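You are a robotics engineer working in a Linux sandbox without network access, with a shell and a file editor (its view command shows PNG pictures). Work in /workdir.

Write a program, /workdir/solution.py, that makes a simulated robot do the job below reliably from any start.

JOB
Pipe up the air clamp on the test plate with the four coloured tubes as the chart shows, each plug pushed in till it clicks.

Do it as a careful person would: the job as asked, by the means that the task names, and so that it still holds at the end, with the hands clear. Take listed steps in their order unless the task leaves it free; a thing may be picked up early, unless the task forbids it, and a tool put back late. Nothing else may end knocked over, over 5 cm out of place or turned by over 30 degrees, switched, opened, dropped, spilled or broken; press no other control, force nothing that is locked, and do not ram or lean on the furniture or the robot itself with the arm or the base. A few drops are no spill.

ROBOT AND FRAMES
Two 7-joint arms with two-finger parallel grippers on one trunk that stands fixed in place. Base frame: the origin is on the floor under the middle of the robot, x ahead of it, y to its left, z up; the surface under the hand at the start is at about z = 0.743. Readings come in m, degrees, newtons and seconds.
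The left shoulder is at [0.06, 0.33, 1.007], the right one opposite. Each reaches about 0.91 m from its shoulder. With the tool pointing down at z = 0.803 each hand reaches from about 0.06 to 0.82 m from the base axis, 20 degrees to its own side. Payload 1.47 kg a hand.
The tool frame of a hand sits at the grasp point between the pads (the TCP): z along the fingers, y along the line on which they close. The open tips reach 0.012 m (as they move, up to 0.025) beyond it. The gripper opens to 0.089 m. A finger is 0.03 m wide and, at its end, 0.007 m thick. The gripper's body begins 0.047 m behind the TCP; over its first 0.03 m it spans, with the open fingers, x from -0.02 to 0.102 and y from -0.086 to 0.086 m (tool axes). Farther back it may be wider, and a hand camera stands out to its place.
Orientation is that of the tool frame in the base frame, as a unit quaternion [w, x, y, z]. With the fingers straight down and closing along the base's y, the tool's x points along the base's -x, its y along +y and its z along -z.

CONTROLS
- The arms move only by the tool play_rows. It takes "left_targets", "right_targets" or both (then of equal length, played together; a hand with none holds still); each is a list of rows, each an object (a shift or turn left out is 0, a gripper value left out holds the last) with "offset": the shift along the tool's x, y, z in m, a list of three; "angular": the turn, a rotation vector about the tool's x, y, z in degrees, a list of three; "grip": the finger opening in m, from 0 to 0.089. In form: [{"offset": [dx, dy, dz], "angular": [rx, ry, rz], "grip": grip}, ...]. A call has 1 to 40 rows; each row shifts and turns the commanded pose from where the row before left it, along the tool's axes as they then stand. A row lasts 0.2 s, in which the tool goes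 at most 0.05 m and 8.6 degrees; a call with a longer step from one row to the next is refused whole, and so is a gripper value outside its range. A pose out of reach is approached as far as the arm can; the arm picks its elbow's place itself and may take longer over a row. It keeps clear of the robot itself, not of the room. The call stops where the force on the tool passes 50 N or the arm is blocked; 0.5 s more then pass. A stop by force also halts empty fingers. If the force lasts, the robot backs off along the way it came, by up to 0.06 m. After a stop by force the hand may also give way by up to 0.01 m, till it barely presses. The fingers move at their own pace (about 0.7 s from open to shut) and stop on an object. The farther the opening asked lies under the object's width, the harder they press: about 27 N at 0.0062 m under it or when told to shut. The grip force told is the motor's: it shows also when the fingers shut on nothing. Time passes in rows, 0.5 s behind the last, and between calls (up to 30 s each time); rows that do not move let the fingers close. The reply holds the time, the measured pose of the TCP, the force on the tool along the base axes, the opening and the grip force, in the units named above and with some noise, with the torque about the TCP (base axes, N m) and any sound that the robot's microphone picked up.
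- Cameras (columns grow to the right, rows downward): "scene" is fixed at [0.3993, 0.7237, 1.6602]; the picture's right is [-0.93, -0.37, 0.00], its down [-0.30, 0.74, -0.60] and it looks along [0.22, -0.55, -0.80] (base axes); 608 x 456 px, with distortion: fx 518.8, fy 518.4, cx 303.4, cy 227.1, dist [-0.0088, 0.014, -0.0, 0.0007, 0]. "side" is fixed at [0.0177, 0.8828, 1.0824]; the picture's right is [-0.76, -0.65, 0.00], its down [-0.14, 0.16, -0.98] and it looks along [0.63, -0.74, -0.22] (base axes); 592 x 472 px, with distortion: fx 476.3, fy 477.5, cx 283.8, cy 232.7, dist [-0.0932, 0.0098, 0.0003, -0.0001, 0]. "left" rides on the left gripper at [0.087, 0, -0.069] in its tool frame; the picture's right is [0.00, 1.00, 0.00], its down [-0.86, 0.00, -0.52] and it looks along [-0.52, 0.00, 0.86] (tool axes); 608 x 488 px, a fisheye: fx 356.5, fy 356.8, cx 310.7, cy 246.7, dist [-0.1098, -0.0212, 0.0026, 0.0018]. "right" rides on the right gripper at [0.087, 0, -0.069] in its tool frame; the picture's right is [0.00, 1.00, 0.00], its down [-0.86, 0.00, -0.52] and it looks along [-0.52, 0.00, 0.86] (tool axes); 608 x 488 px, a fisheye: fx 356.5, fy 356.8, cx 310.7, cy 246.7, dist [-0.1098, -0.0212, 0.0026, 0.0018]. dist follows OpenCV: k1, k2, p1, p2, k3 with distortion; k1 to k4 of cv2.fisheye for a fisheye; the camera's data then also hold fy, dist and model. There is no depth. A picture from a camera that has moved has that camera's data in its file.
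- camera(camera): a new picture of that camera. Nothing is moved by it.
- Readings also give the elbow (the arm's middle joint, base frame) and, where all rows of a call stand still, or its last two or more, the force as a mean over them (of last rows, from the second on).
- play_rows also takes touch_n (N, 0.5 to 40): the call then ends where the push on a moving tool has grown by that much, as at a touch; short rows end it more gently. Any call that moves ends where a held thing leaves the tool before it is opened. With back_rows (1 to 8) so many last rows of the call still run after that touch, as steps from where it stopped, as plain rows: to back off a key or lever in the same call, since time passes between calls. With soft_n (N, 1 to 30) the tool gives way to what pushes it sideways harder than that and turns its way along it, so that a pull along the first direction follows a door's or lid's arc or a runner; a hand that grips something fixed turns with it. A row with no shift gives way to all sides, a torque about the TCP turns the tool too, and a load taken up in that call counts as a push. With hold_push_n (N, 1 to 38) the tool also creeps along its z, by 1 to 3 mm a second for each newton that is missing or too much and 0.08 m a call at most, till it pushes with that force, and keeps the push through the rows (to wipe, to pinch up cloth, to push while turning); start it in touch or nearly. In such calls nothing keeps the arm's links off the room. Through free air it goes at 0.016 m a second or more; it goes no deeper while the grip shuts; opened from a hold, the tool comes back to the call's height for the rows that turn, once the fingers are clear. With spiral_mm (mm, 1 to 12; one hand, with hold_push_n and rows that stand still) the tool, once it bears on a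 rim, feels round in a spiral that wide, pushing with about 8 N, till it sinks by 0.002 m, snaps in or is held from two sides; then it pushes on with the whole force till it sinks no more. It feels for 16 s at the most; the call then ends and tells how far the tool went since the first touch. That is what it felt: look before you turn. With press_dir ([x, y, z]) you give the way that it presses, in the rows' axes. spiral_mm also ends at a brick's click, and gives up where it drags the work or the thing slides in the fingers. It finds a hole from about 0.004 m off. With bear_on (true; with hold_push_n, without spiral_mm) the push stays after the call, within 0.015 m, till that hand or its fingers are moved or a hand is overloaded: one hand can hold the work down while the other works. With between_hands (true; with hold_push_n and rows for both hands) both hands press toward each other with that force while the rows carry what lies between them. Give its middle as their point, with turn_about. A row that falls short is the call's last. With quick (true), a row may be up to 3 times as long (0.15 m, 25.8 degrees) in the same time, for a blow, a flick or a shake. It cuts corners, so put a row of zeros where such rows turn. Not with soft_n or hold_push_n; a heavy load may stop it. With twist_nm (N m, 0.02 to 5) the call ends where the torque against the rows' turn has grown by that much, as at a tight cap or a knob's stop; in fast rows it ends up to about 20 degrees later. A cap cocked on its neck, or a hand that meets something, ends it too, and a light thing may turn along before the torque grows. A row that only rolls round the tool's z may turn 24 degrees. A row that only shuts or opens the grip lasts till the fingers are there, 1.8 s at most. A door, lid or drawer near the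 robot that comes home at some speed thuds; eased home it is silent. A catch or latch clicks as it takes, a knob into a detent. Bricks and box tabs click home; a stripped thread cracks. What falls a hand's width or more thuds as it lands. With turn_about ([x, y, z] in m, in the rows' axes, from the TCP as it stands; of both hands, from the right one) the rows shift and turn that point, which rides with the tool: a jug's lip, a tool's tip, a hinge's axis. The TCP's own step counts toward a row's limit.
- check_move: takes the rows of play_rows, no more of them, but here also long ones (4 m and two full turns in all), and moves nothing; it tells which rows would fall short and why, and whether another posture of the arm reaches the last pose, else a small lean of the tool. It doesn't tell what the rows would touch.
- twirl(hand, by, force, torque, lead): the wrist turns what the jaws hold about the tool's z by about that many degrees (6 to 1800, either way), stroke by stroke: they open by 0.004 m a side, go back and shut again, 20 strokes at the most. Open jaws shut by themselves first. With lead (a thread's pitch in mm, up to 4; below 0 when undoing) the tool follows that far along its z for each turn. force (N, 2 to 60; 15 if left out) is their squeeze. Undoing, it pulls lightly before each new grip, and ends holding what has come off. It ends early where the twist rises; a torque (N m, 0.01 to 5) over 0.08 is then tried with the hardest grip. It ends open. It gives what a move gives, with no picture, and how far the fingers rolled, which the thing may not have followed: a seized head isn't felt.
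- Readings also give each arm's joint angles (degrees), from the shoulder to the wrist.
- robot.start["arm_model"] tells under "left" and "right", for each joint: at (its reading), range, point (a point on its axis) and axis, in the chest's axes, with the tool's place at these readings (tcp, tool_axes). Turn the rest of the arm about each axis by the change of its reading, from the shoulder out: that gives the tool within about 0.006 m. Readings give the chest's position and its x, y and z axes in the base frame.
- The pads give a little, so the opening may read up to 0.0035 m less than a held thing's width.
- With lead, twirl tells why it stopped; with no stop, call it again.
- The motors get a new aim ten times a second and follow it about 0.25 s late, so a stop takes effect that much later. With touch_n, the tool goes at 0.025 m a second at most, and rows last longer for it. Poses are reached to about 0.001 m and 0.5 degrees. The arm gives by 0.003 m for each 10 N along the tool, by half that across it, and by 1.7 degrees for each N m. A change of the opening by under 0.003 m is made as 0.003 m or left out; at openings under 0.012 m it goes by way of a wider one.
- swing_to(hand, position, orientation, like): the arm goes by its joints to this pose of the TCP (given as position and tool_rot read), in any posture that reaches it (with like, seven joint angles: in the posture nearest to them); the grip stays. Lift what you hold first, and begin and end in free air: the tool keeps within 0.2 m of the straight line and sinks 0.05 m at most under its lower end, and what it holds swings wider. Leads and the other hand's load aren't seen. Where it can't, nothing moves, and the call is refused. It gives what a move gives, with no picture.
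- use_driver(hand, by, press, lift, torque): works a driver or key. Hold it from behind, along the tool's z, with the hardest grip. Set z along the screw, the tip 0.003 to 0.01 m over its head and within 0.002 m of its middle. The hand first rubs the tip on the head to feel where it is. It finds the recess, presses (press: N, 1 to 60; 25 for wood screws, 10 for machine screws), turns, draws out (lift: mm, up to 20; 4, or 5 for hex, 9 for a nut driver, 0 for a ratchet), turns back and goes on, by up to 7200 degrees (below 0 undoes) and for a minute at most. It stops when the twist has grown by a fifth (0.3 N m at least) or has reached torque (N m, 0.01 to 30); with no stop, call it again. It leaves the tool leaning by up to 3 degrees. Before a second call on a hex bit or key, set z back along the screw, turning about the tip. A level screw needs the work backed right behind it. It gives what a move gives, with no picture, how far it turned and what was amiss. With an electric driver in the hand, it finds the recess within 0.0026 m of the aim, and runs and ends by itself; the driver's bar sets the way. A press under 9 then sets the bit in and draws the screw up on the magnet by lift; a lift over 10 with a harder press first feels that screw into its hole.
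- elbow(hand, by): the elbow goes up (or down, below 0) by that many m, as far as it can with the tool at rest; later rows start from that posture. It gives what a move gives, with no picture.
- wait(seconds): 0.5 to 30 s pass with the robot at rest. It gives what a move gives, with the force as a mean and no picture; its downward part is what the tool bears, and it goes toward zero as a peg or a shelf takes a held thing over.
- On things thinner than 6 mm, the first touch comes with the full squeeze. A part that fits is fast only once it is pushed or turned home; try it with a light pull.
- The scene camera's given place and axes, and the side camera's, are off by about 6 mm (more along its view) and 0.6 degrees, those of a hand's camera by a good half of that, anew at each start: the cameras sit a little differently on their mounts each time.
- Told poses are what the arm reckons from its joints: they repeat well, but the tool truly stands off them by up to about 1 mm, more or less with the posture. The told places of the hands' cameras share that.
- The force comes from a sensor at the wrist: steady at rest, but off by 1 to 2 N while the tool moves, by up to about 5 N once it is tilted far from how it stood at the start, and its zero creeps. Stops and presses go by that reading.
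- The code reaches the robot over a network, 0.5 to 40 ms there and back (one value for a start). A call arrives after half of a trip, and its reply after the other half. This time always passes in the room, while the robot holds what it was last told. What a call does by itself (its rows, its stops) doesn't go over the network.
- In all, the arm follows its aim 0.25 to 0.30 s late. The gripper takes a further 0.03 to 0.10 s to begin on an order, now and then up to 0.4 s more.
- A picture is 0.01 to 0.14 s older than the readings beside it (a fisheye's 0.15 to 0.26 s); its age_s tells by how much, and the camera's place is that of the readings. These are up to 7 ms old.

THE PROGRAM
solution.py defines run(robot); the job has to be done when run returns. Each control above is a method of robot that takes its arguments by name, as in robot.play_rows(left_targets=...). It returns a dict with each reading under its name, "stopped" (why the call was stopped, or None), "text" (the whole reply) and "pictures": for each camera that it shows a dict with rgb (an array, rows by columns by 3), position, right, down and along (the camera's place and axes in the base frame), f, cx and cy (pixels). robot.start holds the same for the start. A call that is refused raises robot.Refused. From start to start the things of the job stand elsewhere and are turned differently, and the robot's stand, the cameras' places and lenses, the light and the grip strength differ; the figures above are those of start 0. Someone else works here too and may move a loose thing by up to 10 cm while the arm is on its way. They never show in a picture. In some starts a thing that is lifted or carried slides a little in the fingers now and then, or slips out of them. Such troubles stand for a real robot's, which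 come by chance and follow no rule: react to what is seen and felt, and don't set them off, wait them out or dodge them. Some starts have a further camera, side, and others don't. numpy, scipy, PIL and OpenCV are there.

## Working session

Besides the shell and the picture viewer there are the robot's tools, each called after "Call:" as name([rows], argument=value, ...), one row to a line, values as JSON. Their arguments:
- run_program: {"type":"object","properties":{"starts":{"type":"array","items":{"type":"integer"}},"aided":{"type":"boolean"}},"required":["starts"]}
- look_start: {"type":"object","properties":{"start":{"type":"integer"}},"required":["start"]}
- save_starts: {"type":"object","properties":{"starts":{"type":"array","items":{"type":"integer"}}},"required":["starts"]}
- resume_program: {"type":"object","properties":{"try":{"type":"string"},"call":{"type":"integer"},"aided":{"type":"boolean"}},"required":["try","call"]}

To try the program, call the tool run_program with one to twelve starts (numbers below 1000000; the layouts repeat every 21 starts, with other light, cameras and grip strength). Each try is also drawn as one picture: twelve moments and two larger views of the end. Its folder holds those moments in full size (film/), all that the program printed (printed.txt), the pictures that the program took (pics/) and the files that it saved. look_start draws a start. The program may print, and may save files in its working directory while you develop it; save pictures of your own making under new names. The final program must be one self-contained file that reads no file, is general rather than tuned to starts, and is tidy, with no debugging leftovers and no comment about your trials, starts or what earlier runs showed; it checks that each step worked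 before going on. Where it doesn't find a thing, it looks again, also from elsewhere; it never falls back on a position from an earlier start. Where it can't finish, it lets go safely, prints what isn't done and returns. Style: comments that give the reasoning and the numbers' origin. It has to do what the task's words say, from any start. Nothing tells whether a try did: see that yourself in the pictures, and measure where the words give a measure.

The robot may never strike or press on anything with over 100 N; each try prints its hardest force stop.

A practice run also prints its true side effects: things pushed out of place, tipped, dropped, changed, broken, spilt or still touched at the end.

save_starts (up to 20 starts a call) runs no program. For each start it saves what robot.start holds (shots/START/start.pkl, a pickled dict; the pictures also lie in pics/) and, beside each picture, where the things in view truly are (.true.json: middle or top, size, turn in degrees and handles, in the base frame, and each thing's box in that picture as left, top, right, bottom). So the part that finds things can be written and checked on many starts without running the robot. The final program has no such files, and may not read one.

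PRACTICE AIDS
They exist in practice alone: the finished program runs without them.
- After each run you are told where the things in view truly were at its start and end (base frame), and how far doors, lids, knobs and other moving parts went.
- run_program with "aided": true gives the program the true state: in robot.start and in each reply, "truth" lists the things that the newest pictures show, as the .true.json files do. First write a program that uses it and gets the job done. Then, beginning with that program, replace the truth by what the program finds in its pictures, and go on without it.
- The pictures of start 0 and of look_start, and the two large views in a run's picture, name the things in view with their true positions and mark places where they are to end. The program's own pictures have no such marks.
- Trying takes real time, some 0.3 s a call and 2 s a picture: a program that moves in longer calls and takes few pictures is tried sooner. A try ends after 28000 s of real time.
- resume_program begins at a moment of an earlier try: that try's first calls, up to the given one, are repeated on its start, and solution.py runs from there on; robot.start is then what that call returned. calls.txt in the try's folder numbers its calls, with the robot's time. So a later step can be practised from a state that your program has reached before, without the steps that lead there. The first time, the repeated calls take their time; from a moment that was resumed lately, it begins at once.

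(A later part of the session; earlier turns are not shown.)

```bash
cd /workdir; wc -l src/*; cat src/p1_head.py src/p2*.py src/p3*.py
```

```text
   56 src/p1_head.py
  128 src/p2_geom.py
  119 src/p3_ports.py
  212 src/p4_plugs.py
  160 src/p5_paths.py
  112 src/p6_rig.py
  103 src/p7_survey.py
  401 src/p8_job.py
 1291 total
"""Pipe up the air clamp: four tubes, eight push-in plugs."""
import itertools

import cv2
import numpy as np
from scipy.optimize import least_squares
from scipy.spatial.transform import Rotation

HANDS = ("left", "right")
SIDE = {"left": 1.0, "right": -1.0}
UP = np.array([0.0, 0.0, 1.0])

# ---------------------------------------------------------------- the work
# All sizes are in metres, measured in calibrated hand-camera pictures.  The plate's frame has its
# origin in port A; u points into the ports, v to the left along their row, and w up.
CHART = {"yellow": ("M", "G"), "blue": ("OUT", "P"), "red": ("A", "NOSE"), "green": ("B", "REAR")}
PORT_V = {"M": 0.340, "G": 0.225, "OUT": 0.175, "P": 0.050, "A": 0.0, "B": -0.050,
          "REAR": -0.161, "NOSE": -0.319}
PORT_Z = 0.790          # first guess of the ports' height; the survey measures it
PLATE_W = -0.0445       # the plate's top
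TABLE_W = -0.0500       # the bench under the 5.5 mm plate
PLATE = (-0.210, 0.090, -0.500, 0.500, TABLE_W, PLATE_W)      # boxes: from and to in u, v and w
BENCH = (-0.310, 0.450, -0.650, 0.650, -0.090, TABLE_W)
FIXTURES = np.array([
    (0.000, 0.042, 0.319, 0.361, PLATE_W, 0.032),       # gauge block
    (0.004, 0.034, 0.306, 0.374, 0.032, 0.104),         # its dial
    (0.000, 0.060, 0.153, 0.247, PLATE_W, 0.032),       # regulator
    (0.006, 0.054, 0.177, 0.223, 0.032, 0.078),         # its knob
    (0.060, 0.125, 0.190, 0.210, PLATE_W, 0.012),       # its supply pipe
    (0.000, 0.040, -0.072, 0.072, PLATE_W, 0.032),      # valve
    (0.002, 0.038, -0.062, 0.062, 0.032, 0.062),        # its solenoid and silencers
    (0.000, 0.062, -0.338, -0.142, PLATE_W, 0.036),     # clamp cylinder
    (-0.002, 0.064, -0.384, -0.338, -0.034, 0.034),     # its rod and pad
    (0.120, 0.400, -0.360, 0.360, TABLE_W, 0.080),      # wherever the leaning chart may stand
    (0.160, 0.400, -0.360, 0.360, 0.080, 0.225)])

# A plug's parts as rings: distance along its axis from its middle, and radius.
TUBE_R, PLUG_R, COLLAR_FACE, TIP = 0.003, 0.0062, 0.009, 0.021
STUB = ((-0.031, TUBE_R), (-0.020, TUBE_R))                           # the tube's end and the sleeve
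SLEEVE = ((-0.020, 0.005), (-0.0185, PLUG_R), (0.002, PLUG_R))        # have the tube's colour,
COLLAR = ((0.002, 0.0056), (COLLAR_FACE, 0.0056))                     # collar and stem are brass
STEM = ((COLLAR_FACE, 0.0026), (0.0195, 0.0026), (TIP, 0.0015))
SPAN = {"yellow": 0.315, "blue": 0.323, "red": 0.465, "green": 0.315}  # plug to plug, lying straight

# ---------------------------------------------------------------- the hands
OPEN = 0.026            # jaws 6.5 mm wider than a plug on each side
FINGERTIP = 0.025       # how far the fingers reach past the TCP at that opening
GRIPPER = np.array([                                    # boxes in the tool's x, y and z, jaws at OPEN
    (-0.016, 0.016, 0.013, 0.020, 0.012, FINGERTIP), (-0.016, 0.016, -0.020, -0.013, 0.012, FINGERTIP),
    (-0.016, 0.016, 0.013, 0.028, -0.020, 0.012), (-0.016, 0.016, -0.028, -0.013, -0.020, 0.012),
    (-0.019, 0.019, 0.013, 0.040, -0.030, -0.008), (-0.019, 0.019, -0.040, -0.013, -0.030, -0.008),
    (-0.019, 0.019, 0.020, 0.066, -0.060, -0.024), (-0.019, 0.019, -0.066, -0.020, -0.060, -0.024),
    (-0.024, 0.037, -0.052, 0.052, -0.155, -0.046),     # body
    (-0.058, -0.030, -0.018, 0.018, -0.127, -0.085),    # block on its front
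    (0.037, 0.112, -0.020, 0.020, -0.125, -0.064),      # camera
    (-0.045, 0.045, -0.045, 0.045, -0.270, -0.155)])    # wrist


# ---------------------------------------------------------------- geometry
def unit(v):
    return v / np.linalg.norm(v, axis=-1, keepdims=True)


def wrap(degrees):
    return (degrees + 180.0) % 360.0 - 180.0


def heading(yaw, pitch=0.0):
    a, b = np.radians([yaw, pitch])
    return np.array([np.cos(a) * np.cos(b), np.sin(a) * np.cos(b), np.sin(b)])


def bearing(v):
    return np.degrees(np.arctan2(v[1], v[0]))


def pose(point, yaw, tilt=0.0, roll=0.0):
    """A hand's pose: TCP, then yaw (the way the tool's -x points, which is the way the camera looks
    and a held plug points), tilt (fingers forward) and roll, in degrees.  Yaw is not wrapped."""
    return np.array([*point, yaw, tilt, roll], float)


def axes(at):
    """The tool's axes, as columns, for one pose or for an array of poses."""
    turn = Rotation.from_euler("ZYX", at[..., 3:] * [1.0, -1.0, 1.0], degrees=True)
    return turn.as_matrix() * [-1.0, 1.0, -1.0]


def moved(at, by):
    return pose(at[:3] + by, *at[3:])


def skin(box, step=0.008):
    """Points on the faces of a box."""
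    ticks = [np.linspace(a, b, int((b - a) / step) + 2) for a, b in np.reshape(box, (3, 2))]
    points = np.stack(np.meshgrid(*ticks), -1).reshape(-1, 3)
    return points[((points == box[0::2]) | (points == box[1::2])).any(1)]


def box_distance(points, boxes):
    """How far each point is from the nearest box; below 0 inside one."""
    boxes = np.reshape(boxes, (-1, 6))
    out = np.maximum(boxes[:, 0::2] - points[..., None, :], points[..., None, :] - boxes[:, 1::2])
    return (np.linalg.norm(np.maximum(out, 0.0), axis=-1) + np.minimum(out.max(-1), 0.0)).min(-1)


GRIPPER_SKIN = [skin(box) for box in GRIPPER]


class Plate:
    """Where the test plate lies: port A and the heading into the ports."""

    def __init__(self, origin, yaw):
        self.origin, self.yaw = np.array(origin, float), float(yaw)
        self.axes = np.array([heading(yaw), heading(yaw + 90.0), UP])

    def to_base(self, uvw):
        return self.origin + np.asarray(uvw, float) @ self.axes

    def to_plate(self, xyz):
        return (np.asarray(xyz, float) - self.origin) @ self.axes.T

    def port(self, name):
        return self.to_base([0.0, PORT_V[name], 0.0])

    def floor(self, xyz):
        """The height of what lies under a point: the plate or the bench."""
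        u, v, _ = np.moveaxis(self.to_plate(xyz), -1, 0)
        on_plate = (u > PLATE[0]) & (u < PLATE[1]) & (np.abs(v) < PLATE[3])
        return self.origin[2] + np.where(on_plate, PLATE_W, TABLE_W)

    def clearance(self, at, boxes=FIXTURES, opening=OPEN):
        """How near the hand comes to the boxes at this pose."""
        fingers = np.vstack(GRIPPER_SKIN[:8])
        fingers[:, 1] += np.sign(fingers[:, 1]) * (opening - OPEN) / 2.0
        return box_distance(self.to_plate(at[:3] + np.vstack([fingers, *GRIPPER_SKIN[8:]]) @ axes(at).T), boxes).min()


class View:
    """One picture of a hand's fisheye, with the hand's pose at that moment."""

    def __init__(self, hand, picture, at, opening, mount):
        self.hand, self.at, self.opening, self.rgb = hand, at, opening, picture["rgb"]
        self.focal = np.array([picture["f"], picture["fy"]])
        self.centre = np.array([picture["cx"], picture["cy"]])
        self.dist = np.array(picture["dist"], float)
        self.told_place = np.array(picture["position"], float)
        told = np.array([picture["right"], picture["down"], picture["along"]]).T
        self.told_axes = Rotation.from_matrix(told).as_matrix()
        self.set_mount(mount)

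    def set_mount(self, mount):
        """Allow for how the camera really sits on the hand: a shift and a turn in its own axes."""
        self.place = self.told_place + self.told_axes @ mount[:3]
        self.axes = self.told_axes @ Rotation.from_rotvec(mount[3:]).as_matrix()

    def project(self, points):
        q = (np.asarray(points) - self.place) @ self.axes
        r = np.hypot(q[..., 0], q[..., 1]) + 1e-12
        angle = np.minimum(np.arctan2(r, q[..., 2]), 1.3)   # the lens model folds back farther out
        bent = angle * (1.0 + angle ** 2 * np.polyval(self.dist[::-1], angle ** 2))
        return q[..., :2] * (bent / r)[..., None] * self.focal + self.centre

    def rays(self, pixels):
        xy = (np.asarray(pixels, float) - self.centre) / self.focal
        bent = np.linalg.norm(xy, axis=-1) + 1e-12
        angle = bent.copy()
        for _ in range(8):
            angle = np.minimum(bent / (1.0 + angle ** 2 * np.polyval(self.dist[::-1], angle ** 2)), 1.3)
        q = np.concatenate([xy * (np.sin(angle) / bent)[..., None], np.cos(angle)[..., None]], -1)
        return q @ self.axes.T

    def on_plane(self, pixels, point, normal):
        d = self.rays(pixels)
        return self.place + d * (((point - self.place) @ normal) / (d @ normal))[..., None]

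    def flatten(self, image, corner, across, down, shape):
        """The picture as it would look painted on a plane: one pixel per step across and down."""
        coarse = 8      # the lens bends so slowly that every eighth point is enough to compute
        rows, cols = [(np.arange(n // coarse + 3) - 0.5) * coarse - 0.5 for n in shape]
        grid = self.project(corner + rows[:, None, None] * down + cols[:, None] * across)
        grid = cv2.resize(grid.astype(np.float32), None, fx=coarse, fy=coarse)
        grid = grid[coarse:coarse + shape[0], coarse:coarse + shape[1]]
        return cv2.remap(image, grid, None, cv2.INTER_LINEAR)


# ---------------------------------------------------------------- finding the ports
def brassiness(view):
    """Yellow against blue, as a ratio, so that shade and exposure drop out."""
    rgb = view.rgb.astype(np.float32)
    return np.log((rgb[..., 0] + rgb[..., 1] + 16.0) / (2.0 * rgb[..., 2] + 16.0))


def ring_match(view, middle, yaw, half_width, half_height, step):
    """How well a port's brass ring (a hexagon of 16.4 mm round one of 10 mm) matches at each point
    of an upright patch.  Gives the scores and a function from their indices to points."""
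    k = int(0.011 / step)
    y, z = np.abs(np.mgrid[-k:k + 1, -k:k + 1][::-1]) * step
    size = np.maximum(z, 0.5 * z + 0.866 * y)
    pixel = np.linalg.norm(middle - view.place) / view.focal[0]
    ring = cv2.GaussianBlur(((size > 0.005) & (size < 0.0082)).astype(np.float32), (0, 0),
                            np.clip(pixel, 0.0005, 0.0012) / step)
    across, down = heading(yaw - 90.0) * step, -UP * step
    cols, rows = int(half_width / step), int(half_height / step)
    patch = view.flatten(brassiness(view), middle - (cols + k) * across - (rows + k) * down,
                         across, down, (2 * (rows + k) + 1, 2 * (cols + k) + 1))
    score = cv2.matchTemplate(patch, ring, cv2.TM_CCOEFF_NORMED)
    # Brass stands out from steel or paint by about 1 in this measure: ignore fainter patterns.
    contrast = cv2.matchTemplate(patch, ring, cv2.TM_CCOEFF) / (ring.var() * ring.size)
    score[contrast < 0.2] = 0.0
    return score, lambda i, j: middle + np.multiply.outer(j - cols, across) + np.multiply.outer(i - rows, down)


def peak(score):
    """The highest score and its row and column, to a fraction; the score is 0 if it lies on the border."""
    i, j = np.unravel_index(score.argmax(), score.shape)
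    if not (0 < i < score.shape[0] - 1 and 0 < j < score.shape[1] - 1):
        return 0.0, i, j
    di, dj = [0.5 * (a - c) / (a - 2.0 * b + c) for a, b, c in (score[i - 1:i + 2, j], score[i, j - 1:j + 2])]
    return score[i, j], i + di, j + dj


def see_port(view, point, yaw, within):
    """The pixel of the empty port that lies within some distance of the point, or None."""
    score, place = ring_match(view, point, yaw, within, within, 0.00025)
    best, i, j = peak(score)
    return view.project(place(i, j)) if best > 0.82 else None


def see_fingertip(view, side):
    """Find a black fingertip on the plane of its face that is turned to the camera.  Gives the score,
    the corner between its pad's face and its end, and that corner's pixel."""
    step, x, y, z = 0.00025, *axes(view.at).T
    corner = view.at[:3] + 0.015 * x + side * view.opening / 2.0 * y + 0.0235 * z
    along, out = np.mgrid[-28:29, -14:43] * step
    finger = ((out > 0.002) & (out < 0.007) & (along < 0.0)) | ((out > 0.0) & (out < 0.004) & (along < -0.0025))
    pattern = cv2.GaussianBlur(1.0 - finger.astype(np.float32), (0, 0), 1.5)
    across, down, slack = side * y * step, z * step, 72        # it may be 18 mm off on this slanting plane
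    patch = view.flatten(np.log(view.rgb.astype(np.float32).sum(2) + 60.0), corner - (14 + slack) * across
                         - (28 + slack) * down, across, down, (57 + 2 * slack, 57 + 2 * slack))
    best, i, j = peak(cv2.matchTemplate(patch, pattern, cv2.TM_CCOEFF_NORMED))
    return best, corner, view.project(corner + (j - slack) * across + (i - slack) * down)


def find_plate(views):
    """Look for brass rings on upright planes across the bench, then for the ports' spacing in them."""
    spots = []
    for view, x in itertools.product(views, np.arange(0.52, 0.90, 0.03)):
        score, place = ring_match(view, np.array([x, view.place[1], PORT_Z]), 0.0, 0.35, 0.022, 0.001)
        i, j = np.nonzero((score > 0.7) & (score == cv2.dilate(score, np.ones((15, 15), np.uint8))))
        points = view.on_plane(view.project(place(i, j)), UP * PORT_Z, UP)
        spots += zip(score[i, j], points)
    rings, weights = [], []
    for score, point in sorted(spots, key=lambda spot: -spot[0]):
        if len(rings) < 30 and all(np.linalg.norm(point - other) > 0.015 for other in rings):
            rings.append(point)
            weights.append(score)
    best, plate = 3.6, None     # five of the eight ports at least
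    for a, b in itertools.permutations(rings, 2):
        yaw = wrap(bearing(a - b) - 90.0)
        for va, vb in itertools.combinations(PORT_V.values(), 2):
            if abs(yaw) < 35.0 and va - vb > 0.1 and abs(np.linalg.norm(a - b) - (va - vb)) < 0.012:
                guess = Plate((a + b - heading(yaw + 90.0) * (va + vb)) / 2.0, yaw)
                gaps = np.linalg.norm([rings - guess.port(name) for name in PORT_V], axis=2)
                fit = (np.array(weights) * np.maximum(1.0 - (gaps / 0.02) ** 2, 0.0)).max(1).sum()
                if fit > best:
                    best, plate = fit, guess
    return plate


def adjust(views, plate, mounts, within):
    """Fit the plate's pose and both cameras' mounts to all sightings of ports in the views, and to the
    clearest sighting of each fingertip, which ties a camera to its hand just where the plugs are held."""
    ports, fingertips = [], []
    for view in views:
        pixels = {name: see_port(view, plate.port(name), plate.yaw, within) for name in PORT_V}
        names = [name for name in PORT_V if pixels[name] is not None]
        if names:
            ports.append((view, names, np.array([pixels[name] for name in names])))
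    for hand, side in itertools.product(HANDS, (1.0, -1.0)):
        score, corner, pixel, view = max(((*see_fingertip(view, side), view) for view in views if view.hand == hand),
                                         key=lambda sighting: sighting[0])
        if score > 0.85:
            fingertips.append((view, corner, pixel))

    def unpack(x):
        fitted = dict(zip(HANDS, x[4:].reshape(2, 6)))
        for view in views:
            view.set_mount(fitted[view.hand])
        return Plate(x[:3], np.degrees(x[3])), fitted

    def misfit(x):
        # Each error is divided by its likely size.  The arm's told pose is off by up to 1 mm, or 2 pixels
        # at a port; a mount is off by some 3 mm (more along the view) and 0.35 degrees.
        fitted = unpack(x)[0]
        errors = [(view.project([fitted.port(name) for name in names]) - pixels).ravel() / SP for view, names, pixels in ports]
        errors += [(view.project(corner) - pixel) / SF for view, corner, pixel in fingertips]
        return np.concatenate(errors + [x[4:] / np.tile([0.003, 0.003, 0.005, 0.006, 0.006, 0.006], 2)])

    start = np.r_[plate.origin, np.radians(plate.yaw), mounts["left"], mounts["right"]]
    fit = least_squares(misfit, start, x_scale=1e-3, loss="soft_l1", f_scale=2.0)
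    counts = {hand: sum(len(names) for view, names, _ in ports if view.hand == hand) for hand in HANDS}
    return (*unpack(fit.x), counts)
```

```bash
cd /workdir; cat src/p4*.py src/p5*.py
```

```text
# ---------------------------------------------------------------- finding tubes and plugs
BRASS = 0.55            # brass glints and mirrors, so it reads only this much in the yellow map


def sample(image, pixels):
    """The image's values at an array of pixels; 0 outside it."""
    flat = np.reshape(pixels, (-1, pixels.shape[-2], 2)).astype(np.float32)
    values = [cv2.remap(image, flat[k:k + 30000], None, cv2.INTER_LINEAR) for k in range(0, len(flat), 30000)]
    return np.concatenate(values).reshape(pixels.shape[:-1] + image.shape[2:])


def colour_cast(views, plate):
    """The colour in which a camera shows the plate's grey mat."""
    mat = plate.to_base(skin(np.array([-0.19, -0.02, -0.48, 0.48, PLATE_W, PLATE_W]), 0.01))
    rgb = np.vstack([sample(view.rgb, view.project(mat)) for view in views]).astype(float)
    rgb = rgb[(rgb.min(1) > 50) & (rgb.max(1) < 250)]
    return np.median(rgb / rgb.mean(1, keepdims=True), 0)


def read_colours(view, plate, cast):
    """Give the view a map from 0 to 1 for each tube's colour, and maps of what hides the bench."""
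    r, g, b = np.moveaxis(view.rgb.astype(np.float32) / cast.astype(np.float32), -1, 0)
    total = r + g + b + 12.0        # damps the grain in the dark
    x, y = (r - g) / total, (r + g - 2.0 * b) / total
    # In (x, y) red lies at (.50, .54), yellow and brass at (.11, .67), green at (-.31, .16) and blue
    # at (-.14, -.67); the bench's wood at (.10, .27) and the plate's green strip at (-.07, 0).
    off_yellow = np.maximum(x - 0.165 * y, 0.0) + np.maximum(-x - 0.05, 0.0)
    maps = {"red": (x - 0.25 * np.abs(y) - 0.06) / 0.24, "green": (0.25 * np.minimum(y, 0.0) - x - 0.07) / 0.17,
            "blue": (-y - 0.10) / 0.45, "yellow": (y - 1.5 * off_yellow - 0.22) / 0.34}
    view.colour = {name: np.clip(values, 0.0, 1.0) for name, values in maps.items()}

    def not_behind(bodies):
        mask = np.ones(r.shape, np.float32)
        for points in bodies:
            points = points[unit(points - view.place) @ view.axes[:, 2] > 0.3]
            if len(points) > 2:
                cv2.fillConvexPoly(mask, cv2.convexHull(view.project(points).round().astype(np.int32)), 0.0)
        return mask

    in_lens = (cv2.blur(view.rgb.max(2), (5, 5)) > 8).astype(np.float32)
    view.past_hand = in_lens * not_behind(view.at[:3] + part @ axes(view.at).T for part in GRIPPER_SKIN[:9])
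    view.open = view.past_hand * not_behind(plate.to_base(skin(box, 0.02)) for box in FIXTURES[:9])


class Hold:
    """A place to take a tube by: a plug's middle and the way it points, or a spot on the tube."""

    def __init__(self, colour, point, yaw, pitch=0.0, is_plug=True, quality=0.0):
        self.colour, self.point, self.yaw, self.pitch = colour, np.array(point, float), yaw, pitch
        self.is_plug, self.quality = is_plug, quality
        self.axis = heading(yaw, pitch)

    def __repr__(self):
        return f"{self.colour} {'plug' if self.is_plug else 'tube'} at {self.point.round(3)}"


def outline_distance(view, pixels, point, axis, part):
    """How many pixels each of the pixels lies outside the outline of a part of a plug."""
    side = unit(np.cross(axis, view.place - point))
    angles = np.arange(12)[:, None] * np.pi / 6.0
    rim = np.cos(angles) * side + np.sin(angles) * np.cross(axis, side)
    corners = view.project(point + np.vstack([along * axis + radius * rim for along, radius in part]))
    hull = corners[cv2.convexHull(corners.astype(np.float32), returnPoints=False)[:, 0]]
    edges = np.roll(hull, -1, 0) - hull
    normals = unit(edges[:, ::-1] * [1.0, -1.0] + 1e-9)
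    return (pixels @ normals.T - (hull * normals).sum(1)).max(1)


def fit_plug(views, guess, prior, mask="open"):
    """Move a model of the plug until its outline matches the colours in the views.  prior gives further
    misfits of (point, yaw, pitch).  The result's quality is the share of the sleeve that is explained."""
    def regions(plug, margin):
        found = []
        for view in views:
            ends = view.project(plug.point + np.outer([STUB[0][0], 0.0, TIP], plug.axis))
            scale = view.focal[0] / np.linalg.norm(plug.point - view.place)     # pixels a metre
            low, high = ends.min(0) - 0.016 * scale, ends.max(0) + 0.016 * scale
            stride = max(1, int(scale * 0.0009))
            pixels = np.mgrid[int(low[0]):int(high[0]):stride, int(low[1]):int(high[1]):stride].reshape(2, -1).T
            near = outline_distance(view, pixels, plug.point, plug.axis, ((STUB[0][0], PLUG_R), (TIP, PLUG_R)))
            back = unit(ends[0] - ends[1])
            pixels = pixels[(near < margin * scale) & ((pixels - ends[0]) @ back < -0.002 * scale)]
            if len(pixels):
                pixels = pixels[sample(getattr(view, mask), pixels) > 0.5]
            if len(pixels) > 20:
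                seen = [sample(view.colour[name], pixels) for name in (plug.colour, "yellow")]
                found.append((view, pixels, seen, scale))
        return found

    def drawn(view, pixels, x, soft):
        axis = heading(x[3], x[4])
        stub, sleeve, collar, stem = [1.0 / (1.0 + np.exp(np.clip(
            outline_distance(view, pixels, x[:3], axis, part) / soft, -30, 30))) for part in (STUB, SLEEVE, COLLAR, STEM)]
        colour, brass = np.maximum(stub, sleeve), np.maximum(collar, stem)
        if (view.place - x[:3]) @ axis < 0.0:     # seen from behind, the sleeve hides the collar
            return colour, np.maximum(brass - colour, 0.0)
        return np.maximum(colour - brass, 0.0), brass

    def misfits(x, found, blur):
        errors = []
        for view, pixels, (own, yellow), scale in found:
            colour, brass = drawn(view, pixels, x, 0.5 + blur * scale)
            error = [own - colour - BRASS * brass] if guess.colour == "yellow" else [own - colour, yellow - BRASS * brass]
            errors.append(np.concatenate(error) * 25.0 / np.sqrt(len(pixels)))
        return np.concatenate(errors + [prior(x[:3], x[3], x[4])])

    plug, x = guess, np.r_[guess.point, guess.yaw, guess.pitch]
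    for margin, blur in ((0.007, 0.0008), (0.003, 0.0)):
        found = regions(plug, margin)
        if len(found) < len(views):
            return Hold(guess.colour, guess.point, guess.yaw, guess.pitch)
        steps = np.array([0.001, 0.001, 0.001, 2.0, 2.0])
        x = x + steps * least_squares(lambda d: misfits(x + steps * d, found, blur), np.zeros(5),
                                      ftol=1e-3, max_nfev=15).x
        plug = Hold(guess.colour, x[:3], x[3], x[4])
    overlaps = []
    for view, pixels, (own, _), scale in found:
        colour, brass = drawn(view, pixels, x, 0.5)
        colour = colour + BRASS * brass * (guess.colour == "yellow")
        overlaps.append(np.minimum(own, colour).sum() / (np.maximum(own, colour).sum() + 1e-6))
    plug.quality = min(overlaps)
    return plug


# Where (along, across, in mm from its middle) a lying plug shows its own colour or not, and how much
# each group of points counts: sleeve, tube, beside the sleeve, beside the tube, ahead of the tip.
PLUG_PATTERN = [([(s, t) for s in (-16, -11, -6, -1) for t in (-4, 4)], 1.0),
                ([(s, 0) for s in (-28, -35, -42)], 0.4),
                ([(s, t) for s in (-17, -10, -3) for t in (-11, 11)], -0.5),
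                ([(s, t) for s in (-33, -40) for t in (-8, 8)], -0.5),
                ([(s, t) for s in (30, 36) for t in (-4, 0, 4)], -1.5)]
BRASS_PATTERN = [([(6, -3), (6, 3), (12, 0), (17, 0)], 0.4)]
TUBE_PATTERN = [([(s, 0) for s in range(-20, 21, 5)], 1.0),
                ([(s, t) for s in (-20, -10, 0, 10, 20) for t in (-7, 7)], -1.0)]


class Map:
    """A view's colours painted on the plane in which lying tubes have their middle."""
    STEP = 0.0015
    CORNER = np.array([-0.42, -0.60, PLATE_W + 0.005])
    SHAPE = (360, 800)      # short of the chart's coloured lines and of the bench's brown ends

    def __init__(self, view, plate):
        self.view, self.plate = view, plate
        self.colour = {name: view.flatten(values * view.open, plate.to_base(self.CORNER), plate.axes[1] * self.STEP,
                                          plate.axes[0] * self.STEP, self.SHAPE) for name, values in view.colour.items()}

    def points(self, cells):
        return self.plate.to_base(self.CORNER + np.c_[cells * self.STEP, np.zeros(len(cells))])

    def match(self, name, cells, pattern):
        """The pattern's score at each cell, for each of 48 headings."""
        turns = np.exp(1j * np.radians(np.arange(48) * 7.5))
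        score = 0.0
        for points, weight in pattern:
            z = (cells @ [1, 1j])[:, None, None] + turns[:, None] * (np.array(points) @ [1, 1j]) * 0.001 / self.STEP
            score = score + weight * sample(self.colour[name], np.stack([z.imag, z.real], -1)).mean(-1)
        return score

    def cells(self, chosen, near, within):
        cells = np.argwhere(chosen)
        if near is not None:
            cells = cells[np.linalg.norm((self.points(cells) - near)[:, :2], axis=1) < within]
        return cells

    def best(self, name, cells, score, least, apart, is_plug):
        """The best matches that lie at least some way apart."""
        holds, points, peaks = [], self.points(cells), score.max(1)
        while peaks.max() > least:
            k = peaks.argmax()
            holds.append(Hold(name, points[k], self.plate.yaw + 7.5 * score[k].argmax(), 0.0, is_plug, peaks[k]))
            peaks[np.linalg.norm(points - points[k], axis=1) < apart] = -np.inf
        return holds

    def plugs(self, name, near=None, within=0.0):
        thick = (cv2.blur(self.colour[name], (6, 6)) > 0.72).astype(np.uint8)     # a tube alone is too thin
        cells = self.cells(cv2.dilate(thick, np.ones((9, 9), np.uint8)), near, within)
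        cells = cells[cells.sum(1) % 2 == 0]
        if not len(cells):
            return []
        score = self.match(name, cells, PLUG_PATTERN) + self.match("yellow", cells, BRASS_PATTERN)
        # A plug scores 1.1 to 1.5, a bare tube end under 1; for yellow the brass points add 0.2 to both.
        return self.best(name, cells, score, 1.22 if name == "yellow" else 1.04, 0.04, True)[:3]

    def spots(self, name, near=None, within=0.0):
        """Places where the tube runs straight enough to be taken."""
        cells = self.cells(cv2.blur(self.colour[name], (3, 3)) > 0.55, near, within)
        if not len(cells):
            return []
        return self.best(name, cells, self.match(name, cells, TUBE_PATTERN), 0.5, 0.015, False)


def lying_plug(view, guess, plate):
    """A plug as one view shows it, if it lies on the plate or the bench."""
    height = plate.floor(guess.point) + PLUG_R
    start = Hold(guess.colour, view.on_plane(view.project(guess.point), UP * height, UP), guess.yaw)
    return fit_plug([view], start, lambda point, yaw, pitch: [(point[2] - height) / 0.0003, pitch / 1.0])


def crossing(views, pixels):
    """The point that lies nearest to the rays through one pixel of each view."""
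    across = [np.eye(3) - np.outer(d, d) for d in (view.rays(pixel) for view, pixel in zip(views, pixels))]
    return np.linalg.solve(sum(across), sum(a @ view.place for a, view in zip(across, views)))


def plug_from(views, guesses, plate):
    """A plug as two views show it.  It may be off the bench: on a tube, or past the bench's edge."""
    point = crossing(views, [view.project(guess.point) for view, guess in zip(views, guesses)])
    start = Hold(guesses[-1].colour, point, guesses[-1].yaw)
    return fit_plug(views, start, lambda point, yaw, pitch: [pitch / 30.0])


# ---------------------------------------------------------------- planning the hands' paths
TILT = 10.0             # with the fingers leaning forward this much, the hand's front clears the gauge
IN_HAND = np.array([-0.010, 0.0, 0.024])    # a held plug's middle: its collar just ahead of the fingers
STAND_OFF = 0.030       # from the tip to the port, where both show between the fingers
HOVER = 0.045           # over a hold, for the last look at it
TRAVEL_Z = 0.96         # fingertips 35 mm over the tallest part, the gauge
REACH = 0.638           # upper arm and forearm are 0.649 long together
WRIST_SLACK = 20.0      # how far a swing of the elbow carries the yaw past the last joint's stops


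def shoulder(hand):
    return np.array([0.06, 0.33 * SIDE[hand], 1.007])


def stretch(hand, path):
    """From the shoulder to the wrist, which lies 0.247 behind the TCP and 0.076 beside the tool's axis."""
    z = axes(path)[..., 2]
    arm = path[..., :3] - 0.247 * z - shoulder(hand)
    along = (arm * z).sum(-1)
    return np.hypot(along, np.sqrt((arm * arm).sum(-1) - along ** 2) - 0.076)


def twist(hand, path):
    """The yaw counted from the arm's own bearing.  The last joint allows 5 to 355 degrees."""
    return path[..., 3] - bearing((path[..., :3] - shoulder(hand)).T)


def windings(hand, path):
    """The path with those whole turns added to its yaw that the wrist can follow."""
    paths = [path + [0.0, 0.0, 0.0, 360.0 * k, 0.0, 0.0] for k in range(-2, 3)]
    return [path for path in paths if np.abs(twist(hand, path) - 180.0).max() <= 180.0 + WRIST_SLACK]


def strain(hand, path):
    """0 for an easy path, about 1 near the arm's limits, and infinite past them."""
    far, turned = stretch(hand, path).max(), np.abs(twist(hand, path) - 180.0).max() - 180.0
    if far > REACH or turned > WRIST_SLACK:
        return np.inf
    return max(far - 0.61, 0.0) / 0.03 + max(turned + 5.0, 0.0) / 25.0


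def eased(hand, at, margin=20.0):
    """A pose that need not be exact, drawn in and turned until it is easy for the arm."""
    at = at.copy()
    while stretch(hand, at) > 0.615 and np.linalg.norm((at[:3] - shoulder(hand))[:2]) > 0.25:
        at[:2] += 0.005 * unit((shoulder(hand) - at[:3])[:2])
    turned = twist(hand, at)
    at[3] += np.clip(turned, margin, 360.0 - margin) - turned
    return at


def holding(point, yaw, tilt=TILT, in_hand=IN_HAND):
    """The hand's pose that has a held plug's middle at the point."""
    at = pose(point, yaw, tilt)
    return moved(at, -axes(at) @ in_hand)


def grasp_pose(hold):
    """Jaws across the plug or the tube.  A tube is taken upright, with the tips 3 mm below its middle."""
    if hold.is_plug:
        return holding(hold.point, hold.yaw, TILT + hold.pitch)
    return pose(hold.point + UP * (FINGERTIP - TUBE_R), hold.yaw)


def fits(plate, at):
    """Whether the open hand can go down to this grasp: clear of the fixtures all the way, and with no
    finger on the plate's rim while the thing lies lower, on the bench."""
    return (plate.to_plate(at[:3])[0] < 0.03 and plate.clearance(at, PLATE) > -0.003
            and all(plate.clearance(moved(at, UP * up)) > 0.004 for up in (0.0, 0.03, 0.06, 0.10, 0.14)))


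def rake_path(plate, spot, side):
    """For a tube too near the fixtures to be gripped: the shut fingers come down behind it, side on and
    leaning away from the fixtures, and draw it into the open.  None where they do not fit."""
    behind = spot.point + 0.016 * plate.axes[0]     # 6 mm between the tube and the 14 mm of fingers
    down = pose([*behind[:2], plate.floor(behind) + 0.003], plate.yaw + 90.0 * side, 0.0, -25.0 * side)
    down = moved(down, -FINGERTIP * axes(down)[:, 2])
    if any(plate.clearance(moved(down, UP * up), opening=0.0) < 0.005 for up in (0.0, 0.03, 0.06, 0.10, 0.14)):
        return None
    return np.array([down, moved(down, (-0.10 - plate.to_plate(spot.point)[0]) * plate.axes[0])])


def before_port(plate, port, gap):
    """Where a plug's middle is when its tip is a gap before the port."""
    return plate.port(port) - (gap + TIP) * plate.axes[0]


def tail_end(plate, colour, port, angle):
    """The free plug of a tube that is plugged in at one end and trails towards the robot, at an angle
    to the left."""
    point = before_port(plate, port, -0.012) + (SPAN[colour] - 0.012) * heading(plate.yaw + 180.0 - angle)
    point[2] = plate.floor(point) + PLUG_R
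    return Hold(colour, point, plate.yaw + 180.0 - 1.2 * angle)


def tail_angles(colour):
    """Angles at which a trailing tube's free plug rests on the bare bench between the plate's rim and
    the bench's edge, where no other tube lies, and the shortfall in that."""
    best = np.degrees(np.arccos(0.265 / (SPAN[colour] - 0.012)))
    options = [(best, 0.0)] + [(best / 2.0, 0.3)] * (SPAN[colour] < 0.35)
    return [(side * angle, cost) for angle, cost in options for side in (1.0, -1.0)]


def first_path(plate, hand, grasp, colour, port, angle):
    """Lift the tube by one plug until it hangs free, turn it, lay its tail down at the angle and end
    before the port.  Gives the path and how far the hand falls short of where the tail should land."""
    span, end = SPAN[colour], holding(before_port(plate, port, STAND_OFF), plate.yaw)
    ends = windings(hand, end[None])
    end = min(ends, key=lambda path: strain(hand, path) + abs(path[0, 3] - grasp[3]) / 2000.0)[0]
    # From a level plug the tube hangs down to 0.055 less than its span and 0.145 behind the hand.
    height = plate.origin[2] + PLATE_W + span - 0.02
    landing = tail_end(plate, colour, port, angle).point - 0.015 * plate.axes[0]
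    top = landing + 0.13 * heading(plate.yaw - angle)
    top[2] = height
    wanted = holding(top, end[3] - angle, 20.0)
    top = eased(hand, wanted, 5.0)
    # While it turns, the tube's middle stays over the plate: clear of the fixtures and of the edge.
    turning = []
    for t in np.linspace(0.0, 1.0, int(abs(top[3] - grasp[3]) / 25.0) + 3)[:-1]:
        at = grasp + t * (top - grasp)
        u = -0.14 + 0.07 * np.cos(np.radians(at[3] - plate.yaw))
        at[:3] += (u - plate.to_plate(at[:3])[0]) * plate.axes[0]
        turning.append(eased(hand, pose([*at[:2], top[2]], at[3], TILT), 5.0))
    # The tail's end stays where it lands if the hand comes down on a circle about it.
    laying = []
    for t in np.linspace(0.0, 1.0, 7)[1:-1]:
        at = top + t * (end - top)
        at[3] = top[3] + t ** 3 * (end[3] - top[3])
        radius = (1.0 - t) * np.linalg.norm(top[:3] - landing) + t * np.linalg.norm(end[:3] - landing)
        at[:3] = landing + radius * unit(at[:3] - landing)
        at[:3] -= max(plate.to_plate(at[:3] - end[:3] + plate.origin)[0] + 0.04 * (1.0 - t), 0.0) * plate.axes[0]
        laying.append(at)
    path = [moved(grasp, UP * 0.04), *turning, top, *laying, end]
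    return np.array(path), np.linalg.norm(top[:3] - wanted[:3])


def second_path(plate, plug, first, second):
    """Bend a tube that is plugged in at one end into a U: the free plug goes round the first one on a
    shrinking radius, so the tube never pulls at it.  The path begins with the grasp."""
    pivot = before_port(plate, first, 0.009)      # where the tube leaves the first plug
    side = np.sign(PORT_V[second] - PORT_V[first])

    def polar(point, axis):
        arm = point + SLEEVE[0][0] * axis - pivot
        return np.array([np.linalg.norm(arm[:2]), wrap(plate.yaw + 180.0 - bearing(arm)), arm[2]])

    a, b = polar(plug.point, plug.axis), polar(before_port(plate, second, STAND_OFF), plate.axes[0])
    likely = plate.yaw + 180.0 - 1.5 * a[1]
    yaws = likely + wrap(plug.yaw - likely), plate.yaw + 180.0 - 180.0 * side
    path = [holding(plug.point, yaws[0], TILT + plug.pitch)]
    for t in np.linspace(0.0, 1.0, 11):
        yaw = yaws[0] + t * (yaws[1] - yaws[0])
        slack = 0.012 * (1.0 - t)
        radius = a[0] + (b[0] - a[0]) * (1.0 - (1.0 - t) ** 1.3) - slack
        point = pivot + radius * heading(plate.yaw + 180.0 - a[1] - t * (b[1] - a[1]))
        point += UP * 0.035 * (1.0 - t ** 4)      # over the loops that are there already
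        path.append(holding(point - SLEEVE[0][0] * heading(yaw), yaw))
```

```bash
cd /workdir; cat src/p6*.py src/p7*.py
```

```text
# ---------------------------------------------------------------- moving the arms
class Trouble(Exception):
    """A step did not work; the message says how."""


def rows_along(path, step, turn):
    """Rows for play_rows that lead through a list of poses, with no row longer than step or turn."""
    poses = [path[0]]
    for a, b in zip(path, path[1:]):
        n = int(max(np.linalg.norm(b[:3] - a[:3]) / step, np.linalg.norm(b[3:] - a[3:]) / turn)) + 1
        poses += [a + (b - a) * (k + 1) / n for k in range(n)]
    return [{"offset": ((b[:3] - a[:3]) @ axes(a)).tolist(),
             "angular": Rotation.from_matrix(axes(a).T @ axes(b)).as_rotvec(degrees=True).tolist()}
            for a, b in zip(poses, poses[1:])]


class Rig:
    """The two arms, with their latest readings."""

    def __init__(self, robot):
        self.robot, self.now = robot, dict(robot.start)
        self.mounts = {hand: np.zeros(6) for hand in HANDS}
        self.sounds = []

    def call(self, tool, **arguments):
        reply = getattr(self.robot, tool)(**arguments)
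        self.now.update(reply)
        self.sounds += [line for line in reply["text"].splitlines() if line.startswith("heard")]
        return reply

    def heard(self, sound):
        """Whether the microphone has picked up this sound since it was last asked for."""
        before, self.sounds = self.sounds, [line.replace(sound, "") for line in self.sounds]
        return before != self.sounds

    def width(self, hand):
        return self.now[hand + "_width"]

    def at(self, hand):
        """The hand's pose.  Its last joint stops where the yaw equals the arm's own bearing, so the
        yaw is counted from there: 0 to 360 degrees more than that bearing."""
        point, (w, x, y, z) = np.array(self.now[hand + "_position"]), self.now[hand + "_tool_rot"]
        turn = Rotation.from_matrix(Rotation.from_quat([x, y, z, w]).as_matrix() * [-1.0, 1.0, -1.0])
        yaw, pitch, roll = turn.as_euler("ZYX", degrees=True)
        near = bearing(point - shoulder(hand)) + 180.0 + SIDE[hand] * self.now[hand + "_joint angles"][6]
        return pose(point, near + wrap(yaw - near), -pitch, roll)

    def wound(self, hand, to):
        """The pose, wound the way that is nearest to how the wrist stands."""
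        now = self.at(hand)[3]
        return min(windings(hand, to[None]), key=lambda path: abs(path[0, 3] - now))[0]

    def play(self, paths, step=0.045, turn=8.0, grip=None, rest=0, **options):
        """Move one or both hands through lists of poses.  Gives the last reply."""
        rows = {hand: rows_along([self.at(hand), *path], step, turn) for hand, path in paths.items()}
        count = max(map(len, rows.values())) + rest
        for hand in rows:
            rows[hand] += [{}] * (count - len(rows[hand]))
            if grip is not None:
                rows[hand][0]["grip"] = grip
        for k in range(0, count, 40):
            reply = self.call("play_rows", **{hand + "_targets": rows[hand][k:k + 40] for hand in rows}, **options)
            if reply["stopped"]:
                break
        return reply

    def go(self, paths, **options):
        """Move through free air, and make sure that the hands got there."""
        for _ in range(2):
            reply = self.play(paths, **options)
            if reply["stopped"]:
                raise Trouble("a move was stopped: " + reply["stopped"])
            errors = np.abs([self.at(hand) - path[-1] for hand, path in paths.items()])
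            if errors[:, :3].max() < 0.006 and errors[:, 3:].max() < 2.5:
                return
            paths = {hand: path[-1:] for hand, path in paths.items()}
        raise Trouble("a pose was out of reach")

    def settle(self, hand, to):
        """The joints stick by a millimetre or two: step again until the reading agrees."""
        for _ in range(3):
            if np.linalg.norm(self.at(hand)[:3] - to[:3]) < 0.0005:
                break
            self.go({hand: [to]}, step=0.012)

    def grip(self, hand, width):
        self.call("play_rows", **{hand + "_targets": [{"grip": width}]})

    def unwind(self, hand):
        """Reaching out from near the shoulder can leave the upper arm turned half round, near the
        stops of its first and third joints.  Swing it back, with the hand where it is."""
        joints, at = self.now[hand + "_joint angles"], self.at(hand)
        if abs(joints[2]) > 70.0:
            towards = bearing(at[:3] - shoulder(hand))
            like = [-SIDE[hand] * towards, 10.0, 0.0, joints[3], 0.0, joints[5],
                    float(np.clip(SIDE[hand] * (at[3] - towards - 180.0), -170.0, 170.0))]
            try:
                self.call("swing_to", hand=hand, position=at[:3].tolist(),
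                          orientation=self.now[hand + "_tool_rot"], like=like)
            except self.robot.Refused:
                pass    # the rows may well do without it

    def look(self, hand):
        """A picture; the hand has to have been still for 0.3 s, as a fisheye's picture is that old."""
        picture = self.call("camera", camera=hand)["pictures"][hand]
        return View(hand, picture, self.at(hand), self.width(hand), self.mounts[hand])

    def look_from(self, paths, **options):
        self.go(paths, rest=2, **options)
        return [self.look(hand) for hand in paths]


# ---------------------------------------------------------------- looking the work over
def survey(rig):
    """Find the plate, then look at its ports from several sides to calibrate both cameras."""
    def look(place, yaw, tilt, roll=0.0):
        return rig.look_from({hand: [eased(hand, rig.wound(hand, pose(place(s), yaw(s), tilt, roll * s)), 5.0)]
                              for hand, s in SIDE.items()}, grip=OPEN)

    views = []
    for x, y, z in ((0.51, 0.17, 0.97), (0.56, 0.25, 0.97), (0.46, 0.14, 0.97), (0.60, 0.14, 1.04)):
        views += look(lambda s: [x, s * y, z], lambda s: 0.0, 15.0)
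        plate = find_plate(views)
        if plate:
            break
    else:
        raise Trouble("the test plate's ports were not found")
    for k, (u, v, w, yaw, tilt, roll) in enumerate((
            (-0.13, 0.15, 0.09, 0.0, 20.0, 0.0), (-0.09, 0.15, 0.16, 45.0, 10.0, 0.0),
            (-0.12, 0.22, 0.12, 15.0, 12.0, 22.0), (-0.10, 0.26, 0.10, 10.0, 15.0, 0.0),
            (-0.09, 0.13, 0.13, 20.0, 10.0, -10.0))):
        views += look(lambda s: plate.to_base([u, s * v, w]), lambda s: plate.yaw + s * yaw, tilt, roll)
        if k >= 2:
            for within in (0.016, 0.005):
                plate, rig.mounts, counts = adjust(views, plate, rig.mounts, within)
            if min(counts.values()) >= 12:      # twice as many numbers as a mount has unknowns, twice over
                break
    if min(counts.values()) < 6:
        raise Trouble("the ports were seen too seldom to calibrate the cameras")
    return plate, {hand: colour_cast([view for view in views if view.hand == hand], plate) for hand in HANDS}


def colour_at(views, name, points, mask="open"):
    """How surely a tube of this colour is at each point: every view that sees the point has to show it."""
    least = np.full(len(points), np.inf)
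    for view in views:
        pixels = view.project(points)
        least = np.where(sample(getattr(view, mask), pixels) > 0.5, np.minimum(least, sample(view.colour[name], pixels)), least)
    return np.where(np.isinf(least), 0.0, least)


def in_the_way(views, hold, raised):
    """Whether another tube lies where the fingers have to go.  Loose tubes lie flat; the raised ones,
    which are plugged in, are looked for up to the ports' height, and between the fingers too."""
    frame = np.array([hold.axis, heading(hold.yaw + 90.0), UP])
    middle = hold.point - hold.axis * (0.010 if hold.is_plug else 0.0)
    for name in CHART:
        boxes = [(0.0115, 0.022, -0.002, 0.002)]
        if name in raised and name != hold.colour:
            boxes.append((0.0, 0.026, 0.014, 0.040))
        if name == hold.colour and len(views) < 2:
            continue
        for near, far, low, high in boxes:
            grid = np.mgrid[-0.018:0.019:0.002, near:far:0.002, low:high:0.003].reshape(3, -1).T
            points = middle + np.vstack([grid, grid * [1.0, -1.0, 1.0]]) @ frame
            if (colour_at(views, name, points) > 0.5).sum() > 5:
                return True
    return False


class Overview:
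    """The tubes as views from above show them: for each colour its free plugs, spots along it, and
    whether something lies across it or hides a part of it."""

    def __init__(self, views, plate, plugged):
        self.views, maps = views, [Map(view, plate) for view in views]
        self.plugs, self.spots, self.covered = {}, {}, {}
        for name, ports in CHART.items():
            taken = [before_port(plate, port, -0.012) for port in ports if port in plugged]
            if len(taken) == 2:
                continue
            found, self.spots[name] = [], []
            for flat in maps:
                view = flat.view
                self.spots[name] += [spot for spot in flat.spots(name) if self.nearest(spot.point)[0] is view
                                     and box_distance(plate.to_plate(spot.point), BENCH) < 0.02]
                for guess in flat.plugs(name):
                    ray = unit(guess.point - view.place)
                    if -ray[2] > 0.6 and all(np.linalg.norm(np.cross(point - view.place, ray)) > 0.025 for point in taken):
                        plug = lying_plug(view, guess, plate)
                        if plug.quality > 0.68:     # a bare piece of tube gives about 0.55
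                            found.append((plug.quality * guess.quality * -ray[2], plug))
            self.plugs[name] = []
            for _, plug in sorted(found, key=lambda entry: -entry[0]):
                if len(self.plugs[name]) + len(taken) < 2 and all(
                        np.linalg.norm(plug.point - other.point) > 0.05 for other in self.plugs[name]):
                    self.plugs[name].append(plug)
            self.covered[name] = self.crossed(name, maps)

    def nearest(self, point):
        """The view that looks most steeply on the point, in a list of one."""
        return [max(self.views, key=lambda view: sample(view.open, view.project(point[None]))[0]
                    - unit(point - view.place)[2])]

    def crossed(self, name, maps):
        """A tube that runs under another one shows as two or more long pieces."""
        if not self.spots[name]:
            return True
        middle = np.median([spot.point for spot in self.spots[name]], 0)
        flat = next(flat for flat in maps if flat.view is self.nearest(middle)[0])
        on_bench = flat.colour[name][int((BENCH[0] - Map.CORNER[0]) / Map.STEP):]
        stats = cv2.connectedComponentsWithStats((on_bench > 0.4).astype(np.uint8))[2][1:]
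        return (np.hypot(stats[:, 2], stats[:, 3]) * Map.STEP > 0.04).sum() > 1
```

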